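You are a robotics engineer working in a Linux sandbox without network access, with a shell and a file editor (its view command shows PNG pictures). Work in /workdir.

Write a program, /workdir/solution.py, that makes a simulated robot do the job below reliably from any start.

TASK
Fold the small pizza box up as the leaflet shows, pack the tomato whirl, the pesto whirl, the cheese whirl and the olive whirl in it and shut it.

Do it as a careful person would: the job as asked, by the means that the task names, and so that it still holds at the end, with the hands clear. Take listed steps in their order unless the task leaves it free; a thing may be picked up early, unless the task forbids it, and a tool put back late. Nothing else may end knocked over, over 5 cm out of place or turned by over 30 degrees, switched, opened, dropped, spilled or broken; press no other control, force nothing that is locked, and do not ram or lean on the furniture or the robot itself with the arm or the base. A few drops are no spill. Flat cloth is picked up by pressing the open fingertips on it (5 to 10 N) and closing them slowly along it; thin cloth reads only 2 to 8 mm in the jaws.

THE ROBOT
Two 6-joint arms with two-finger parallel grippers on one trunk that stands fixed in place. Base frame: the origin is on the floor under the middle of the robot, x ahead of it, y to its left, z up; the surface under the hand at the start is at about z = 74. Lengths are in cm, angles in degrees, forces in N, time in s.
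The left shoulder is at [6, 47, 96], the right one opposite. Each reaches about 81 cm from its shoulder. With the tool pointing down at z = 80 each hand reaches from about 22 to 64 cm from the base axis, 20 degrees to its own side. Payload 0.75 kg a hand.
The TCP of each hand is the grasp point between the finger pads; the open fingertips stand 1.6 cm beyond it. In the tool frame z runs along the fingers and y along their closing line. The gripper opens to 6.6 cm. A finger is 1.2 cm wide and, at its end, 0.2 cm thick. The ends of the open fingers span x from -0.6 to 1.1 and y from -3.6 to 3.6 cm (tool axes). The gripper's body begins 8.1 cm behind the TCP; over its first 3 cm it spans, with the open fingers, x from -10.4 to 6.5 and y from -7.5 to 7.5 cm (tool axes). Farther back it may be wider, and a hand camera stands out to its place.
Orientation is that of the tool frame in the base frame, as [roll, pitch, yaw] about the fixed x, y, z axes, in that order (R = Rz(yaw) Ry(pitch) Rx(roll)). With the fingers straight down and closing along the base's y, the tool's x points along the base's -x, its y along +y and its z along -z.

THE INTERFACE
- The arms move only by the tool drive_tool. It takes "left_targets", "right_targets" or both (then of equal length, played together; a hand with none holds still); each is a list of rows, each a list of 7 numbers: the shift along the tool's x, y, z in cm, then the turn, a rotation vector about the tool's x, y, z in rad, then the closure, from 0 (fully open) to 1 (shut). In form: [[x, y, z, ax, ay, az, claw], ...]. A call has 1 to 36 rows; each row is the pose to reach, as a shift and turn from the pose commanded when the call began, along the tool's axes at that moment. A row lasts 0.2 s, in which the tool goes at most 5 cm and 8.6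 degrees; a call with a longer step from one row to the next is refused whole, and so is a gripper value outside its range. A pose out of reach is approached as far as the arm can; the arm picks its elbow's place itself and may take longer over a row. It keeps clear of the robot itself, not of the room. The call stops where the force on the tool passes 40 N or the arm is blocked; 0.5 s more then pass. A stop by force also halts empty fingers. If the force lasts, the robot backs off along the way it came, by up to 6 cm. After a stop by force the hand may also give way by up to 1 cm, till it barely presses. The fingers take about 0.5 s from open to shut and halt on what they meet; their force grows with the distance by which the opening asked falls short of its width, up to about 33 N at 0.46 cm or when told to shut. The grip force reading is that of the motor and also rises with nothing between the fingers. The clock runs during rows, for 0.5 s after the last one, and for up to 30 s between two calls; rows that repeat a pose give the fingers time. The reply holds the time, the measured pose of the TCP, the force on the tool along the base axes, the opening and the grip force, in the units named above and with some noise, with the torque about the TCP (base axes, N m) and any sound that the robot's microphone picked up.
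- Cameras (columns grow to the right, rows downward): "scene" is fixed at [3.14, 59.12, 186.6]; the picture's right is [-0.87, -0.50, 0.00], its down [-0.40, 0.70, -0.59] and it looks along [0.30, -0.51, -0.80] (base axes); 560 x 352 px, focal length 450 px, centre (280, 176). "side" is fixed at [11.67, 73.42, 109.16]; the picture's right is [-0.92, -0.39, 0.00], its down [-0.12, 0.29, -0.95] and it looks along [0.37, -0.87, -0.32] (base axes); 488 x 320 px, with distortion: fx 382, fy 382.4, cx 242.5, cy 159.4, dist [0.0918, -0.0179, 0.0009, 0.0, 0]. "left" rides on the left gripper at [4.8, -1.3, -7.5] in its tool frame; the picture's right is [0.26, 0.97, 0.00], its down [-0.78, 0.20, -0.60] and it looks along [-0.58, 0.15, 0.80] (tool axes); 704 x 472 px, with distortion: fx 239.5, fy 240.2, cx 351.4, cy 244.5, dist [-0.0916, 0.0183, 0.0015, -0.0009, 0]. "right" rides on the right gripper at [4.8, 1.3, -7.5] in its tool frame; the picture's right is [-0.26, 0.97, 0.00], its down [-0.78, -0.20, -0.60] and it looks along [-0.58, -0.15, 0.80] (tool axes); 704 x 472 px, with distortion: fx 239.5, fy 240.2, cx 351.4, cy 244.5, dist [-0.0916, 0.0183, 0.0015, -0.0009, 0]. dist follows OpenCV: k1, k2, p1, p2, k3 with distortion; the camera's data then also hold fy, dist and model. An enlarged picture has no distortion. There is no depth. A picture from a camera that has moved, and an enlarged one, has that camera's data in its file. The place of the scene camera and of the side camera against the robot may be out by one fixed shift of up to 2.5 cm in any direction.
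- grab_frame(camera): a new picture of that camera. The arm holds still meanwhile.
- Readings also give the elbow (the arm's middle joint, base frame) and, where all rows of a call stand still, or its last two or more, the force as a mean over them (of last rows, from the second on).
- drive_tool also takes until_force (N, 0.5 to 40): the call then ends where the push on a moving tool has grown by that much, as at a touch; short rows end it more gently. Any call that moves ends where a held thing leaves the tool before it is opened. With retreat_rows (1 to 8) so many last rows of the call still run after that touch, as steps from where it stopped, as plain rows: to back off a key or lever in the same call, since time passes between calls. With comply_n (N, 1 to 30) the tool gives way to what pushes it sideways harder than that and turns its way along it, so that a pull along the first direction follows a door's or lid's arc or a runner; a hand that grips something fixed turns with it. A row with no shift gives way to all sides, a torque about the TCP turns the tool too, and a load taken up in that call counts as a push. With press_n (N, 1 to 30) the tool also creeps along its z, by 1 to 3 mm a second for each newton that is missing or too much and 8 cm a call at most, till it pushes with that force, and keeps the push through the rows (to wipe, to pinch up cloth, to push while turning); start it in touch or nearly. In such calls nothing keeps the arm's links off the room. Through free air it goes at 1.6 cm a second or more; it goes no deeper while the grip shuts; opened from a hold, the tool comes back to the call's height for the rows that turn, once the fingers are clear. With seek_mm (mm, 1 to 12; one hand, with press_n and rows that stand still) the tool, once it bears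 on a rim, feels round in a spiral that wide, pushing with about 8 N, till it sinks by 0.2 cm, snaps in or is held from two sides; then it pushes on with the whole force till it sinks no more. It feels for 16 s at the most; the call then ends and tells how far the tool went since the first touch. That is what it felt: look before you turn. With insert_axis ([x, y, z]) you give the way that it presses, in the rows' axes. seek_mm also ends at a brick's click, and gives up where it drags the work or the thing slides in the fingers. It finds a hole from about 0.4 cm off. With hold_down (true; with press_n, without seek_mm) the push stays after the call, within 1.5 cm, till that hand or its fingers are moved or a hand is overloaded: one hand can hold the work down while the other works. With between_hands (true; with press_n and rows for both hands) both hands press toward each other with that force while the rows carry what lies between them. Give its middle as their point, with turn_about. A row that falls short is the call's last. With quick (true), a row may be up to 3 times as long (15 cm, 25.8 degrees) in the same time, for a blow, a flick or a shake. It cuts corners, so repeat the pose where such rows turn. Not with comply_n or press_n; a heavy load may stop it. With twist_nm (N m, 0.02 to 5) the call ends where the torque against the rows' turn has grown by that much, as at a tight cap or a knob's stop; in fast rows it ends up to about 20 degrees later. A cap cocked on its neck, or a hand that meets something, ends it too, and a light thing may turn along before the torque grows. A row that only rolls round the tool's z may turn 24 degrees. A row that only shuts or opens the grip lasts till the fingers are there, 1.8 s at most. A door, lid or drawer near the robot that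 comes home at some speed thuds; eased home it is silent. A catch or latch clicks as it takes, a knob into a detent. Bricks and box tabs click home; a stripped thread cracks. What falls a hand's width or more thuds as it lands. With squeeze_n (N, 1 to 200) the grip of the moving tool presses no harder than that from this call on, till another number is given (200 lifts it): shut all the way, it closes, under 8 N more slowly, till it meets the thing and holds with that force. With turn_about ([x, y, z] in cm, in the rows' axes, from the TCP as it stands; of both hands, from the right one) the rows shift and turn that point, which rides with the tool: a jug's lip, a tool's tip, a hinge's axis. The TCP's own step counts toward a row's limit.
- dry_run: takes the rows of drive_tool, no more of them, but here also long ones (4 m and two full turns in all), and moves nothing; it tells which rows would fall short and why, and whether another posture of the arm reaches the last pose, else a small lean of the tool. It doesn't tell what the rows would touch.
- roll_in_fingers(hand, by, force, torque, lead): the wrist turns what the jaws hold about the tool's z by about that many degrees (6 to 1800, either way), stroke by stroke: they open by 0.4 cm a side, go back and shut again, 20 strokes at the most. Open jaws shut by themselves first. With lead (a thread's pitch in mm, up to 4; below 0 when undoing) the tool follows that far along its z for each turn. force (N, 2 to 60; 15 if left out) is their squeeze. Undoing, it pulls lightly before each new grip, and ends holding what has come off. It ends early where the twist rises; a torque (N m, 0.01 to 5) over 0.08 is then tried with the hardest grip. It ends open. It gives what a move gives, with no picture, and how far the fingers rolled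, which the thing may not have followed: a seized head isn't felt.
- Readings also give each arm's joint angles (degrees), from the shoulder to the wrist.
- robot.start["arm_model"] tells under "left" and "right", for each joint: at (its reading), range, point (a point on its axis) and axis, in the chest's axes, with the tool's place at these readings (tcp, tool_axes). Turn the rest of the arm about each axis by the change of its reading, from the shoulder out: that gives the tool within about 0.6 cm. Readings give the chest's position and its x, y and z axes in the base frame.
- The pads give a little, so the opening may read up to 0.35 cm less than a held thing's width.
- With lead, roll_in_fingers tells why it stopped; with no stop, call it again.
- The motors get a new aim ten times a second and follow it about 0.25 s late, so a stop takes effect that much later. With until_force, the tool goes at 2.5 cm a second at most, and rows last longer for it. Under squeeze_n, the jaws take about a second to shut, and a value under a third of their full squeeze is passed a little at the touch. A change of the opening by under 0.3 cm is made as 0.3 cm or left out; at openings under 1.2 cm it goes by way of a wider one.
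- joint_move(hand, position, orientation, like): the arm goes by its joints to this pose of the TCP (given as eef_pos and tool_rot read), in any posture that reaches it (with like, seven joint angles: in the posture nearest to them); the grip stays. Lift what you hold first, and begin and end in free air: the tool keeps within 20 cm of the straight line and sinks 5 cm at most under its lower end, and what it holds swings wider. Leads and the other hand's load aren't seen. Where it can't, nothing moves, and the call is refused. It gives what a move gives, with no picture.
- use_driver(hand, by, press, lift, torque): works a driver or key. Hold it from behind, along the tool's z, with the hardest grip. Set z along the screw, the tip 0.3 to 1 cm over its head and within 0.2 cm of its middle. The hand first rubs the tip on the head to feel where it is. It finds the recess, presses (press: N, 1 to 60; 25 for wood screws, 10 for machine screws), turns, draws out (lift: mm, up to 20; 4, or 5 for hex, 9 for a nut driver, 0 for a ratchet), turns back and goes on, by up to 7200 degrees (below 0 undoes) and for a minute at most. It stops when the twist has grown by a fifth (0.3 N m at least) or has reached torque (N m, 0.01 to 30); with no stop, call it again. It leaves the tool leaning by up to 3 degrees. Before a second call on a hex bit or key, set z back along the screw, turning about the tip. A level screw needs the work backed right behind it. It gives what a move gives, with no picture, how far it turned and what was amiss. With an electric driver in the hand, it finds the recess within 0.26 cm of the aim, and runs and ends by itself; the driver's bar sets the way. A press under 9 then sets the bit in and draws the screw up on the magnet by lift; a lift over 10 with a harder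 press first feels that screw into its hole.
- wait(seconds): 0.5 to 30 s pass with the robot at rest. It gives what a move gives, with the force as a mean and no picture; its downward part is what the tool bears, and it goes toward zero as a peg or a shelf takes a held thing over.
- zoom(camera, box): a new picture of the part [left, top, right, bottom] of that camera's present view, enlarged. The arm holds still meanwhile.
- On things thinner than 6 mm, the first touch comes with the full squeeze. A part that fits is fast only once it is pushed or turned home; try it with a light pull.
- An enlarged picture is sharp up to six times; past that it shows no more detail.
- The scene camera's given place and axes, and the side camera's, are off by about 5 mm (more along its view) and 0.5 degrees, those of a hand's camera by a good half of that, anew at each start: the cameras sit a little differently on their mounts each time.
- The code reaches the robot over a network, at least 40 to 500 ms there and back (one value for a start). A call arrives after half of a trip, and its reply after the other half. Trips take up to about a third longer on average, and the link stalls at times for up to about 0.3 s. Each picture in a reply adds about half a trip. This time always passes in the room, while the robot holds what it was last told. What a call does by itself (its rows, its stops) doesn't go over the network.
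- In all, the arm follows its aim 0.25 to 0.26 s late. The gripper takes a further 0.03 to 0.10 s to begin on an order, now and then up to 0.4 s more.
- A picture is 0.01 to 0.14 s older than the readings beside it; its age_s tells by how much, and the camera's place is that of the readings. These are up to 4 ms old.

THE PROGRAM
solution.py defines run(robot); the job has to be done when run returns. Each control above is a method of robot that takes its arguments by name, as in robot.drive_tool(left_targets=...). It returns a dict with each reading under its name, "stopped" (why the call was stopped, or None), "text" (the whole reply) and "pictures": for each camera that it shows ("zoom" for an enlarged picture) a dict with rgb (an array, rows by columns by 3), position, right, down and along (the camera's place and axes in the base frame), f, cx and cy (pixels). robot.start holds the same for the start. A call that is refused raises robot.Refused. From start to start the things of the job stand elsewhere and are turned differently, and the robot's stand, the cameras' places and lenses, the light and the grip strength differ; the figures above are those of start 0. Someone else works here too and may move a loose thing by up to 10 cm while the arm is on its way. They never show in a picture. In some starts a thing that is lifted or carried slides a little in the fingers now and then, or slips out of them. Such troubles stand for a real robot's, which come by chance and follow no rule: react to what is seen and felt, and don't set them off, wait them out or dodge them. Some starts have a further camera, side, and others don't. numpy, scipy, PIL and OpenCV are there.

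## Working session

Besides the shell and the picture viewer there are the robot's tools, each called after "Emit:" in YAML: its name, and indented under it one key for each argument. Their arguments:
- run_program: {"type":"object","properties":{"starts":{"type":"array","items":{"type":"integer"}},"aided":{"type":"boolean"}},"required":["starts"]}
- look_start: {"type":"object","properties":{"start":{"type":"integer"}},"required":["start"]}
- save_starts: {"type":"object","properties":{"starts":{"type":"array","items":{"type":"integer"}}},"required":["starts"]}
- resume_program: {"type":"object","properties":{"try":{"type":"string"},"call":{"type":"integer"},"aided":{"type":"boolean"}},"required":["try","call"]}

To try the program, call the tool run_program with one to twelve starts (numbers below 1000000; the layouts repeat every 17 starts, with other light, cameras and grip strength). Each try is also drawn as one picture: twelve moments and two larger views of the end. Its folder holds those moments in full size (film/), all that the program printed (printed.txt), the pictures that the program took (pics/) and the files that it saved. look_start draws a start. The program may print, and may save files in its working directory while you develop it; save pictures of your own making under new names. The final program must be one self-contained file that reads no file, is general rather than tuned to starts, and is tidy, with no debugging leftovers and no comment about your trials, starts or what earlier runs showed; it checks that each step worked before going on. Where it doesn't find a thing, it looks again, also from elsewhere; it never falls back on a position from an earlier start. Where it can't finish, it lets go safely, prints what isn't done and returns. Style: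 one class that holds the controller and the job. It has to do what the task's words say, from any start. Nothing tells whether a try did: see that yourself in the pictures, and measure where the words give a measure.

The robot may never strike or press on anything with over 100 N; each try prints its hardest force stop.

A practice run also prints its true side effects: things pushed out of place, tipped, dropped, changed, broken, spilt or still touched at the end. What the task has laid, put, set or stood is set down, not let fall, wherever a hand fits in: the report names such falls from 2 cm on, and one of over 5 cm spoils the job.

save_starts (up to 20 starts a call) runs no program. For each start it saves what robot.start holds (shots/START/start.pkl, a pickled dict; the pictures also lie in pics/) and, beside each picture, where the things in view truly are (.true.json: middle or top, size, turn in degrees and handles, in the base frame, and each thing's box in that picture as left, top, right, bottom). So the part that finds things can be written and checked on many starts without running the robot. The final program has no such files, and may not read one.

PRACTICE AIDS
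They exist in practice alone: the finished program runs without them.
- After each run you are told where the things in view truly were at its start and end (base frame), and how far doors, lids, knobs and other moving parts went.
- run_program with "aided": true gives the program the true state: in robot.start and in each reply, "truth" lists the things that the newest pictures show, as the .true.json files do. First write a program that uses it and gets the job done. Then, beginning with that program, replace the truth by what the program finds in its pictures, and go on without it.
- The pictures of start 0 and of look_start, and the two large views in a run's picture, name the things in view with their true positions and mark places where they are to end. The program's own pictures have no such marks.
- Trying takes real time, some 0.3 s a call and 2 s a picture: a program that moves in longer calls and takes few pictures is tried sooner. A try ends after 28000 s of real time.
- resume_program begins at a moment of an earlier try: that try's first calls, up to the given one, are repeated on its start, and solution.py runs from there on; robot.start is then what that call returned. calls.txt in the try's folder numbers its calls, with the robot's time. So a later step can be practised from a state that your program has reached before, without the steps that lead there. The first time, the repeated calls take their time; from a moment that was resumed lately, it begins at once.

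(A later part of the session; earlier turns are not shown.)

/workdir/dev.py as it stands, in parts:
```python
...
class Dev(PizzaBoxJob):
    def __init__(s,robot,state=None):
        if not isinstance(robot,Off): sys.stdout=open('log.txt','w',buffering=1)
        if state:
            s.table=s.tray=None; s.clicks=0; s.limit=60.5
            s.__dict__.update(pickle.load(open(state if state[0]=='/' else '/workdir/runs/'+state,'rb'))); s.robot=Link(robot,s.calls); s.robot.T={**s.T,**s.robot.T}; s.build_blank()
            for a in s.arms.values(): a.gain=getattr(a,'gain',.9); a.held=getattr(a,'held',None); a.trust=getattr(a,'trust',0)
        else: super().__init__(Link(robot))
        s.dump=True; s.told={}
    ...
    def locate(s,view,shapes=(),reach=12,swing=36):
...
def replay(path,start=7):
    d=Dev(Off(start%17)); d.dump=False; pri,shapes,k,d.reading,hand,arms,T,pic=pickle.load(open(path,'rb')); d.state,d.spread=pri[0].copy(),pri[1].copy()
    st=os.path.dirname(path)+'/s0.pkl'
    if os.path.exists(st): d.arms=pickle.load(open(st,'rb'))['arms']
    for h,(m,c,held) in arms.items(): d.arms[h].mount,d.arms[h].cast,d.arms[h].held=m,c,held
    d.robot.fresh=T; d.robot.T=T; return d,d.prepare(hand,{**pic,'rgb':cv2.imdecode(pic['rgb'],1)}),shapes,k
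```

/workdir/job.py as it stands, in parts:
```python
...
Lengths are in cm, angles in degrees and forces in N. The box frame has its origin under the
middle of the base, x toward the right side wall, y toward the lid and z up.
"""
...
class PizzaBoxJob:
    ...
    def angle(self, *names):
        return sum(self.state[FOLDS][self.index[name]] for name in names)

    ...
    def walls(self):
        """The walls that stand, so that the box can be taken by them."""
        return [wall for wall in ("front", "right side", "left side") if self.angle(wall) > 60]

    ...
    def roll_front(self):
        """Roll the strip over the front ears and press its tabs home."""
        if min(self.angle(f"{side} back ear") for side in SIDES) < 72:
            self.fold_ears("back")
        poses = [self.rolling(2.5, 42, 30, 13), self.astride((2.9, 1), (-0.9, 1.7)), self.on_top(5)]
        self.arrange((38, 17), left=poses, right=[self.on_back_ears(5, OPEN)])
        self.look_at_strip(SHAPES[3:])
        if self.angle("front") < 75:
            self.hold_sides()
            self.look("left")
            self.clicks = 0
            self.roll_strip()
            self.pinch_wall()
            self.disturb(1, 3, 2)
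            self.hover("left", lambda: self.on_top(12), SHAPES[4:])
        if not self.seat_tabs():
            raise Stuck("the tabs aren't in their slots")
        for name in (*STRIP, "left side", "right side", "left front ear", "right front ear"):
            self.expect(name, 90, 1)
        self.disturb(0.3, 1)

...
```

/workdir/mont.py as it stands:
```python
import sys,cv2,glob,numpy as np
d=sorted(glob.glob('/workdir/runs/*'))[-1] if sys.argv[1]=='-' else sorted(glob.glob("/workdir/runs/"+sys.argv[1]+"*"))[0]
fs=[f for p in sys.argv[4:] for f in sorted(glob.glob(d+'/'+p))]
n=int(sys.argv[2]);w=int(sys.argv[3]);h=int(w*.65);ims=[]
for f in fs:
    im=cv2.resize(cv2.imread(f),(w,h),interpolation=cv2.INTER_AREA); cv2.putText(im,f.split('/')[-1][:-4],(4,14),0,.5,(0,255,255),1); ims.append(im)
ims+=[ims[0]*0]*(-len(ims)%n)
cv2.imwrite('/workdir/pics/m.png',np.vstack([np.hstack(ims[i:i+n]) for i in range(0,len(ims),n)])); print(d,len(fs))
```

```bash
cd /workdir && awk '/Trying to roll/{f++} f==1' runs/085_start2/log.txt | cut -c1-170 | sed 's/^ *//' | head -24; cat > /tmp/b.py <<'EOF'
import sys,re,glob; sys.path.insert(0,'/workdir')
from dev import *
import io,contextlib
for f in sorted(glob.glob('runs/085*/log.txt')):
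    L=open(f).read().split('\n'); s=int(f.split('start')[1].split('/')[0])
    for i,l in enumerate(L):
        if ' hold_sides r' in l and ' look l' in L[i+1]:
            n=int(L[i+1].split()[0]); d,view,shapes,k=replay(f[:-7]+f'v{n:03d}.pk',s)
            with contextlib.redirect_stdout(io.StringIO()): d.locate(view,shapes,**k)
            print(s,n,[(round(d.angle(x),1),d.robot.T[x]['now']) for x in('right side','left side','right front ear','left front ear') if x in d.robot.T]); break
EOF
python3 /tmp/b.py
```

```text
Trying to roll the front wall in: the left hand was stopped.
408 back_off l at -0.3,-8.9,15.2 e 0.1,-0.1,0.2 w4.1/4.1 g0 F-1,-1,-8 | rs=69 rfe=84 ls=79 fr=52 to=36 lfe=82 in=16 @=37.9,12.9,181
412 look l ok 53/134 [9, 7, 53, 48, 41] box 38.3,13.1,181 e(0.4,0.2,0) fr=49/52 to=47/36 in=21/16 rs=68/69 rbe=82/83 ls=77/79 lbe=144/83
414 look l ok 45/103 [3, 16, 45, 22, 30] box 38.3,12.9,181 e(0.4,0.0,0) fr=51/52 to=40/36 in=14/16 lbe=145/83
417 look r ok 58/143  box 38.2,13.0,181 e(0.3,0.1,0) lbe=145/83
419 hold_sides r at 0.2,1.3,4.0 e 0.2,0.1,-0.7 w6.6/6.6 g0 F-10,-12,7 | 
420 hold_sides r at 0.7,2.0,2.0 e 0.7,0.8,-2.6 w6.6/6.6 g0 F3,3,4 | rbe=50 rs=71 lbe=59 ls=82
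421 hold_sides r at 0.7,2.0,1.8 e 0.7,0.9,-2.4 w5.6/5.6 g0 F-2,-4,13 | rbe=48
422 hold_sides r at 0.8,2.0,1.7 e 0.8,0.8,-2.2 w4.7/4.7 g0 F-10,-15,18 | rbe=42 ls=84 @=38.0,13.0,181
423 hold_sides r at 0.7,1.8,1.7 e 0.7,0.6,-2.0 w4.0/4.0 g0 F-11,-12,18 | @=38.0,13.1,182
424 look l ok 23/93 [23, 23] box 38.4,13.2,181 e(0.4,0.1,-1) rs=93/72 rbe=83/41 lbe=145/59
425 settle l at 0.3,-16.8,10.4 e 0.3,-0.1,-0.3 w4.0/4.0 g0 F4,-0,3 | rbe=40
427 settle l at -0.2,-16.9,5.5 e -0.2,-0.1,-0.1 w4.0/4.0 g0 F-9,-1,6 | @=38.1,13.1,182 tilt1
429 roll_strip l at -0.3,-8.0,5.1 e -0.3,-0.2,0.5 w2.9/2.9 g0 F-6,8,1 | rbe=30 rs=77 lbe=57 rfe=115 fr=93 to=52 lfe=138 in=18 @=38.1,13.2,182
430 roll_strip r at 0.2,1.1,11.6 e 0.2,-0.1,-0.3 w6.6/6.6 g0 F9,12,-7 | rbe=57 lbe=66 rfe=113 ls=80 lfe=105 @=38.2,12.9,182
431 roll_strip l at -0.5,-7.5,5.4 e -0.5,0.3,1.2 w2.4/2.5 g2 F-6,6,12 | in=23 @=38.3,12.8,182
432 roll_strip l at -0.6,-7.4,5.6 e -0.6,0.6,1.7 w2.0/2.0 g2 F-13,10,31 | rs=79 rfe=116 ls=82 to=54 lfe=107 in=26 @=38.3,12.7,182
!! 433 ['stopped in row 3 (left hand): the force on the tool passed its limit at 40 N (the readings are from after the ']
433 roll_strip l STOP at -0.7,-7.1,5.7 e 0.0,0.0,0.0 w1.9/2.1 g0 F8,-5,2 | @=38.4,12.6,182
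1 470 [(np.float64(88.0), 85.3), (np.float64(91.6), 92.0), (np.float64(84.1), 82.5), (np.float64(88.4), 88.5)]
10 270 [(np.float64(90.1), 91.4), (np.float64(90.3), 89.7), (np.float64(88.3), 87.4), (np.float64(85.5), 84.2)]
12 343 [(np.float64(91.9), 91.9), (np.float64(91.0), 92.0), (np.float64(88.2), 88.0), (np.float64(83.3), 88.6)]
13 353 [(np.float64(90.2), 92.0), (np.float64(90.4), 90.8), (np.float64(87.6), 88.5), (np.float64(86.3), 86.6)]
14 316 [(np.float64(88.1), 89.4), (np.float64(90.3), 89.6), (np.float64(85.3), 83.5), (np.float64(85.5), 83.9)]
15 274 [(np.float64(90.7), 92.0), (np.float64(90.2), 90.8), (np.float64(88.7), 88.3), (np.float64(87.6), 86.9)]
17 338 [(np.float64(90.3), 92.0), (np.float64(89.0), 88.7), (np.float64(87.2), 88.3), (np.float64(84.6), 83.2)]
2 400 [(np.float64(89.3), 88.4), (np.float64(88.8), 88.0), (np.float64(86.9), 83.9), (np.float64(85.1), 82.9)]
20 356 [(np.float64(90.6), 92.0), (np.float64(91.0), 92.0), (np.float64(87.5), 88.1), (np.float64(87.8), 88.3)]
5 274 [(np.float64(90.4), 92.0), (np.float64(90.5), 89.6), (np.float64(88.1), 88.2), (np.float64(86.1), 84.5)]
```

```bash
cd /workdir && ./fl 085_start12 6 7 | cut -c1-150 | sed 's/e([^)]*) //g' | head -30; ./fl 085_start15 6 7 | sed 's/e([^)]*) //g' | cut -c1-150 | head -22; ./fl 085_start1 0 1 | sed 's/e([^)]*) //g' | cut -c1-150| head -19
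```

```text
== 6 square the back ears: ok t=872 | rbe=96 rs=89 lbe=98 ls=89 rfe=90
 BRING[ 39. 14. 180.] L(e(0.5,0.1,-1)) L(e(0.2,-0.0,0)) L(e(0.1,-0.3,-0)) 
 452 prise  .(6.6) 28(6.1) 41(5.9) 54(5.5) 65(5.1) =>30(6.6) L(rw=30/30) 
 462 prise  .(6.5) .(6.1) 58(5.4) 85(4.5) 113(3.2) =>58(6.6) L(rw=57/58) L(e(0.1,-0.2,-1)) 
 473 bend  .(6.5) 69(5.3) 90(4.8) 112(3.5) !.(3.5) =>62(6.6) L(rw=61/62) 
 482 bend  .(6.6) 67(5.3) 98(3.9) !110(3.0) =>62(6.6) L(rw=62/62) 
 491 bend  .(6.6) 64(5.5) 97(3.9) !99(3.8) =>62(6.6) L(rw=62/62) 
 501 bend  .(6.5) 83(5.3) 113(3.8) !101(4.8) =>63(6.6) BRING[ 39. 14. 180.] L(rw=78) L(rw=78) L(rw=63/63)
 522 bend rw= 0(6.6) 21(5.5) .(3.7) !.(3.9) =>.(6.6) L(rw=47/21) L(rw=35/21) 
 533 prise rw= 0(6.6) .(6.5) 16(5.8) 18(5.0) .(4.0) =>.(6.6) L(rw=20/18) 
 542 prise  .(6.5) .(6.1) 35(5.8) 51(5.5) 66(5.0) =>32(6.6) L(rw=32/32) 
 551 prise  .(6.5) 44(5.5) 70(4.7) 91(4.1) 110(3.3) =>51(6.6) L(rw=50/51) 
 560 prise  .(6.6) 67(4.8) 88(4.0) 104(3.5) 130(2.6) =>67(6.6) L(rw=66/67) L(e(0.0,-0.4,-1)) 
 571 bend  .(6.5) 62(5.6) 97(3.9) !104(3.4) =>67(6.6) L(rw=66/67) 
 579 bend  .(6.5) 85(5.6) 116(4.0) !122(3.7) =>68(6.6) BRING[ 39. 14. 180.] L(rw=81) L(rw=81) L(rw=68/
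 601 bend rw= 0(6.6) 22(5.5) !.(4.7) =>.(6.6) L(rw=56/22) 
 608 bend rw= 0(6.6) 12(5.4) 20(4.8) !.(4.7) =>.(6.6) L(rw=29/20) L(e(-0.1,-0.4,-0)) 
 620 prise  .(6.5) .(6.0) 45(5.6) 71(4.8) 94(3.8) =>38(6.6) 
Trying to fold the wings: the right wing doesn't stay up.
 L(rw=37 lw=-0) BRING[ 39. 14. 180.] L(lw=0) L(lw=-0) L(e(-0.1,-0.4,-1)) 
 644 prise  .(6.6) 57(5.1) 73(4.6) 89(4.0) 100(3.7) =>30(6.5) L(rw=32/30) 
 654 prise  .(6.5) 60(4.8) 84(4.1) 100(3.7) 115(3.3) =>51(6.6) L(rw=51/51) 
 665 bend  .(6.6) 59(5.2) 82(4.7) 107(3.4) 121(2.6) =>58(6.6) L(rw=59/58) 
 674 bend  .(6.6) 77(5.3) 109(3.8) 140(2.5) 164(1.2) =>86(6.6) L(rw=83/86) 
 683 bend  .(6.6) 96(4.7) 126(3.7) 142(2.9) 172(0.8) =>93(6.6) L(rw=98/93) BRING[ 38. 13. 180.] L(e(-0.1,-0.4,-1)) L(e(-0.0,-0.4,-1)) 
 710 prise  .(6.6) 26(6.0) 13(5.3) .(5.0) =>.(6.6) L(lw=16/13) 
 720 prise  .(6.6) .(6.3) 29(6.1) 41(5.5) 48(5.0) =>21(6.6) L(lw=23/21) 
 729 prise  .(6.6) .(6.3) 44(5.6) 62(4.9) 75(4.2) =>36(6.5) L(lw=35/36) 
 739 prise  .(6.5) 42(5.9) 68(5.0) 91(4.1) 119(2.7) =>60(6.6) BRING[ 38. 13. 180.] L(lw=56) L(e(-0.1,-0.4,-1)) 

== 6 square the back ears: ok t=836 | rs=89 rbe=101 fr=89 rfe=90 ls=89
 BRING[ 40. 17. 180.] L(e(0.1,0.1,0)) L(e(0.2,-0.4,1)) L(e(0.1,-0.2,1)) 
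 367 prise  .(6.6) 30(6.3) 44(6.0) 58(5.7) 71(5.2) =>32(6.6) L(rw=31/32) L(e(0.2,-0.1,-0)) 
 378 prise  .(6.5) .(5.7) 59(5.1) 85(4.2) 104(3.1) =>53(6.6) BRING[ 40. 17. 180.] L(rw=42) L(rw=42) L(rw=52/53) 
 399 bend  .(6.5) 62(5.3) 89(4.5) 111(3.4) !.(3.3) =>62(6.6) L(rw=61/62) 
 409 bend  .(6.5) 78(5.4) 110(3.8) !120(3.3) =>65(6.6) L(rw=64/65) 
 417 bend  .(6.6) 76(5.5) 109(3.8) !115(3.5) =>65(6.6) L(rw=64/65) 
 426 bend  .(6.5) 79(5.6) 111(3.9) !.(3.9) =>65(6.5) BRING[ 40. 17. 180.] L(rw=80) L(rw=80) L(rw=65/65) 
 449 bend rw= 0(6.6) 22(5.5) .(3.8) !.(3.9) =>.(6.6) L(rw=58/22) 
 459 bend rw= 0(6.6) 20(5.5) !.(3.9) =>.(6.6) BRING[ 40. 17. 180.] L(rw=77) L(rw=57/20) 
 472 bend rw= 0(6.6) 14(5.5) 20(4.9) !.(4.2) =>.(6.6) BRING[ 40. 17. 180.] L(rw=65) L(rw=45/20) L(rw=37/20) 
 486 prise rw= 0(6.6) .(6.6) 15(5.7) 20(4.9) .(3.9) =>.(6.6) BRING[ 40. 17. 180.] L(rw=44) L(rw=44) L(rw=23/20) 
 507 prise  .(6.5) .(5.8) 42(5.5) 65(4.9) !80(4.3) =>35(6.5) L(rw=34/35) 
 517 prise  .(6.5) 49(4.8) 72(4.2) 89(3.9) !104(3.2) =>43(6.6) L(rw=43/43) 
 527 prise  .(6.5) 58(4.8) 75(4.2) 90(3.7) 102(3.4) =>46(6.6) L(rw=45/46) 
 536 prise  .(6.5) 59(4.8) 76(4.2) 92(3.7) 108(3.0) =>50(6.6) L(rw=49/50) 
 546 prise  .(6.5) 64(4.8) 83(4.1) 99(3.6) 126(2.6) =>63(6.6) L(rw=61/63) 
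 555 bend  .(6.5) 78(5.3) 110(3.8) !121(3.2) =>65(6.6) 
Trying to fold the wings: the right wing doesn't stay up.
 L(rw=63 lw=-0) L(lw=-0/0) 
 568 bend  .(6.6) 75(5.6) 108(3.9) 134(2.7) !163(1.2) =>86(6.6) L(rw=85/86) 

== 0 find the blank and the whirls: ok t=5 | @=41.1,13.0,175
 BRING[ 40.  17.  177.13] L(e(0.9,1.2,2)) L(e(0.9,1.1,1)) L(e(1.0,1.1,1)) 
 20 prise  .(6.5) !6(6.5) =>0(6.6) L(rs=-0/0) 
 31 prise  .(6.5) 22(6.0) 32(5.9) 44(5.8) 54(5.6) =>!20(4.5) =>.(6.5) L(rs=20/20) L(e(0.9,1.1,1)) 
 44 prise  !.(6.4) =>.(6.5) L(rs=21/20) 
 49 prise  .(6.4) .(5.7) 34(5.5) 46(5.3) 59(5.1) =>28(6.6) L(rs=28/28) 
 59 prise  .(6.5) .(6.0) 50(5.6) 71(5.1) !92(4.4) =>46(6.6) L(rs=46/46) 
 68 prise  .(6.6) 57(4.8) 78(4.1) 93(3.8) 111(3.0) =>57(6.6) L(rs=57/57) 
 78 bend  .(6.5) 66(5.2) 87(4.7) !110(3.7) =>59(6.6) L(rs=59/59) 
 86 bend  .(6.5) 54(5.5) 85(4.4) 111(2.9) !119(2.2) =>64(6.6) L(rs=63/64) 
 96 bend  .(6.5) 72(5.7) 98(4.7) !120(3.4) =>67(6.6) L(rs=66/67) 
 105 bend rs= 0(6.6) !.(6.2) =>20(6.6) BRING[ 40. 17. 180.] L(rs=22/20) L(e(0.8,1.2,1)) L(e(0.7,1.3,1)) L(e(0.8,1.2,1)) L(e(0.7,1.3,1)) L(e(0.8,1.2,1)
 135 prise  .(6.5) .(5.7) 33(5.6) 47(5.3) 59(5.1) =>35(6.5) BRING[ 40.  17.  172.68] L(rs=33/35) L(rs=34/34) L(e(1.0,1.1,1)) L(e(0.9,1.1,1)) 
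 156 prise  .(6.5) .(5.7) 58(5.1) 77(4.7) 99(3.9) =>40(6.6) L(rs=39/40) 
 165 prise  .(6.5) 44(5.5) 66(4.8) 82(4.5) 101(3.7) =>28(6.6) L(rs=29/28) 
 174 prise  .(6.5) .(5.8) 54(5.2) 75(4.7) 92(4.3) =>43(6.6) L(rs=43/43) 
 183 prise  .(6.6) 46(5.4) 70(4.6) 86(4.2) 108(3.1) =>49(6.5) L(rs=49/49) 
 194 prise  .(6.5) 58(4.8) 79(4.1) 97(3.5) 118(2.5) =>58(6.6) 
```

```bash
cd /workdir && awk '/== 6/{f=1} /== 7/{f=0} f' runs/085_start20/log.txt | grep -E -A3 'lift' | grep -E 'lift|prise' | cut -c1-100 | sed 's/^ *//' | awk '/^lift/{printf "\n%s ",$0; n=0; next} {n++; if(n<=2) printf "[%s %s %s %s %s] ",$5,$7,$8,$10,$12}'; echo;  awk '/== 6/{f=1} /== 7/{f=0} f' runs/085_start20/log.txt | grep -E 'look|mount|bring' | cut -c1-100 | sed -n '10,16p'; grep mount runs/085_start20/log.txt
```

```text
lift 0.17 [8.4,23.9,0.4 0.1,-0.1,-0.0 w6.6/6.6 F-7,-8,20 @=38.9,14.0,180] [8.4,23.9,1.1 0.1,-0.1,-0.1 w5.4/5.4 F3,6,23 ] 
lift 0.14 [8.4,24.0,0.4 0.2,-0.0,0.0 w6.5/6.6 F-5,-8,20 @=39.0,13.8,181] [8.4,23.9,1.1 0.2,-0.1,-0.1 w5.3/5.4 F-9,-8,19 ] 
lift 0.16 [8.5,23.9,0.4 0.3,-0.1,0.0 w6.6/6.6 F-6,-8,20 @=39.0,13.7,181] [8.6,23.8,1.2 0.4,-0.2,0.0 w5.8/5.4 F-10,-5,21 rw=24] 
lift 0.15 [-8.4,24.0,0.4 -0.1,0.0,-0.0 w6.5/6.6 F11,9,20 @=37.9,13.3,180] [-7.9,24.2,1.0 0.3,0.2,-0.2 w5.3/5.4 F8,8,9 lw=2] 
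lift 0.15 [-8.6,24.2,0.4 -0.3,0.2,0.0 w6.6/6.6 F12,8,21 ] [-8.4,24.4,1.1 -0.2,0.4,-0.0 w5.8/5.4 F16,10,7 lw=26] 
 480 look r ok 59/141  box 39.5,13.0,182 e(0.2,-0.5,-0) rw=83/86
  488 bring [ 39.5  13.  181.8] -> [ 39.  14. 180.]
 490 look l ok 31/80  box 39.7,13.1,182 e(0.1,-0.3,-0) rw=89
 493 look r ok 58/138  box 39.8,13.0,182 e(0.2,-0.4,-0) rw=90/92
  494 bring [ 39.8  13.  181.6] -> [ 38.  13. 180.]
 496 look l ok 34/80  box 39.7,13.0,182 e(0.1,-0.4,-0) 
 504 look l ok 34/75  box 38.0,12.9,180 e(0.0,-0.4,0) 
  1 mount left 0.9 [ 0.5   0.23 -0.21 -0.03  0.04 -0.03]
  3 mount right 0.65 [-0.48 -0.45  0.89  0.23  0.04 -0.51]
  251 mount right 0.87 [-0.28 -0.17  0.04 -0.01  0.02  0.1 ]
```

```bash
cd /workdir && f(){ awk -v a=$2 -v b=$3 '($1+0>=a && $1+0<=b) || ($1=="!!" && $2+0>=a && $2+0<=b)' runs/085_start$1/log.txt | cut -c1-130 | sed 's/^ *//'; echo; }; f 12 479 487; f 12 672 678; f 15 407 413; f 1 94 100; ./fl 085_start20 6 7 | sed 's/e([^)]*) //g' | cut -c1-130 | tail -22
```

```text
480 look r ok 60/142  box 39.9,14.0,180 e(0.1,-0.3,-1) rw=61/62
481 settle r at 7.1,23.9,0.7 e 0.1,-0.1,-0.1 w6.6/6.6 g0 F3,3,3 | rw=48 @=40.0,14.8,183
482 bend r at 7.1,23.8,0.2 e 0.0,-0.2,0.7 w6.6/6.6 g0 F-4,-2,27 | @=40.1,14.9,183
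483 bend r at 6.5,23.8,0.8 e 0.1,-0.2,0.6 w5.3/5.5 g0 F-12,-13,25 | rw=67
484 bend r at 5.6,23.8,1.2 e 0.0,-0.2,0.7 w3.9/4.0 g0 F-15,-13,28 | rw=98
!! 485 ['stopped in row 5 (right hand): the force on the tool passed its limit at 40 N (the readings are from after the']
485 bend r STOP at 5.0,23.8,1.1 e 0.0,0.0,0.0 w3.0/2.6 g0 F14,14,4 | rw=110 @=40.2,15.0,183
486 let_go r at 7.1,24.1,6.3 e 0.0,0.1,0.1 w6.6/6.6 g0 F8,12,-4 | rw=62 @=40.4,14.8,183

672 look r ok 66/141  box 39.0,13.6,180 e(-0.0,-0.4,-1) rw=59/58
674 bend r at 7.3,24.1,0.2 e 0.1,0.1,-0.1 w6.6/6.6 g0 F0,-0,21 | 
675 bend r at 6.7,24.1,1.0 e 0.2,0.1,0.1 w5.3/5.4 g0 F-12,-12,19 | rw=77
676 bend r at 5.8,24.0,1.4 e 0.2,0.0,0.1 w3.8/4.0 g0 F-14,-12,23 | rw=109 @=38.9,14.0,181
677 bend r at 5.3,24.1,1.0 e 0.3,0.1,0.1 w2.5/2.5 g0 F-6,-2,24 | rw=140
678 bend r at 4.8,24.1,0.8 e 0.5,0.1,0.2 w1.2/0.8 g18 F-18,-14,29 | rw=164

409 bend r at 6.9,23.9,0.4 e -0.1,-0.1,0.7 w6.5/6.6 g0 F-5,-7,26 | @=40.4,16.9,180
410 bend r at 6.3,23.9,1.1 e -0.1,-0.1,0.8 w5.4/5.5 g0 F-12,-15,25 | rw=78
411 bend r at 5.3,23.9,1.4 e -0.2,-0.1,0.8 w3.8/4.0 g0 F-18,-15,28 | rw=110
!! 412 ['stopped in row 4 (right hand): the force on the tool passed its limit at 40 N (the readings are from after the']
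412 bend r STOP at 5.1,23.8,1.3 e 0.0,0.0,0.0 w3.3/2.9 g1 F14,13,3 | rw=120 @=40.4,17.0,180
413 let_go r at 7.2,24.4,6.1 e 0.1,0.4,-0.2 w6.6/6.6 g0 F5,6,-7 | rw=65 @=40.7,17.0,180

96 bend l at 7.7,-1.9,0.3 e -0.1,0.1,0.6 w6.5/6.6 g0 F-6,5,34 | 
97 bend l at 7.2,-1.8,1.0 e 0.0,0.2,0.8 w5.7/5.6 g0 F-16,11,28 | rs=72
98 bend l at 6.5,-1.8,1.6 e -0.1,0.2,0.7 w4.7/4.8 g0 F-17,11,27 | rs=98
!! 99 ['stopped in row 7 (left hand): the force on the tool passed its limit at 40 N (the readings are from after the ']
99 bend l STOP at 5.7,-1.8,1.5 e 0.0,0.0,0.0 w3.4/3.4 g0 F5,-2,5 | rs=120
100 let_go l at 7.9,-2.1,6.2 e 0.1,-0.1,-0.2 w6.6/6.6 g0 F11,-10,-5 | rs=67 @=44.3,14.3,174

 559 prise  .(6.6) .(6.6) .(5.9) .(5.5) .(5.1) =>.(6.6) L(lw=18/2) 
 568 prise  .(6.6) .(6.5) .(5.9) .(5.5) .(5.0) =>.(6.6) L(lw=18/3) 
 577 prise  .(6.6) .(6.6) .(5.9) .(5.5) .(5.1) =>.(6.6) L(lw=18/2) 
 586 prise  .(6.6) .(6.6) .(6.0) .(5.5) .(5.1) =>.(6.6) L(lw=19/3) 
 595 prise  .(6.6) .(6.6) .(5.8) .(5.5) .(5.0) =>.(6.6) L(lw=19/3) 
 604 prise  .(6.6) .(6.5) .(5.8) .(5.4) .(5.0) =>.(6.6) L(lw=18/3) 
 613 prise  .(6.6) .(6.4) .(5.7) .(5.3) .(4.9) =>.(6.6) L(lw=14/2) 
 622 prise  .(6.6) .(6.5) 4(5.9) .(5.5) .(5.0) =>.(6.6) L(lw=16/4) 
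 632 prise  .(6.6) .(6.5) .(6.0) .(5.7) .(5.3) =>.(6.6) L(lw=18/3) 
 641 prise  .(6.6) .(6.6) .(5.9) .(5.5) .(5.1) =>.(6.6) L(lw=17/3) 
 650 prise  .(6.6) .(6.5) .(5.8) .(5.4) .(5.0) =>.(6.6) 
Trying to fold the wings: the left wing doesn't stay up.
 L(rw=88 lw=24) L(lw=3/3) 
 665 bend  .(6.6) 102(4.7) 128(3.7) 147(2.8) 172(0.9) =>96(6.6) L(rw=101/96) L(e(0.0,-0.4,0)) 
 680 prise  .(6.6) 26(5.8) 14(5.2) =>.(6.6) L(lw=17/14) 
 688 prise  .(6.6) .(6.4) 30(6.2) 45(5.7) 56(5.1) =>25(6.6) L(lw=28/25) 
 698 prise  .(6.6) .(6.4) 50(5.6) 72(4.7) 94(3.5) =>49(6.6) L(lw=46/49) L(e(0.0,-0.4,0)) 
 710 prise  .(6.6) 67(5.1) 87(4.3) 101(3.9) 117(3.1) =>59(6.6) L(lw=56/59) 
 719 bend  .(6.6) 67(5.5) 90(4.8) 111(3.6) 132(2.6) =>68(6.6) L(lw=65/68) 
 730 bend  .(6.6) 84(5.7) 116(4.0) 145(2.7) 172(0.8) =>90(6.6) L(lw=87/90) 
== 7 fold the wings: ok t=1470 | rbe=93 rs=89 rw=96 rfe=90 lbe=96 ls=8
```

```bash
cd /workdir && ls runs/085_start20/v5[5-7]*.jpg runs/085_start20/v6[5-6]*.jpg; python3 mont.py 085_start20 2 700 'v565.jpg' 'v566.jpg' 'v662.jpg' 'v663.jpg' 'v557.jpg'
```

```text
runs/085_start20/v557.jpg
runs/085_start20/v566.jpg
runs/085_start20/v575.jpg
runs/085_start20/v659.jpg
runs/085_start20/v662.jpg
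/workdir/runs/085_start20 3
```

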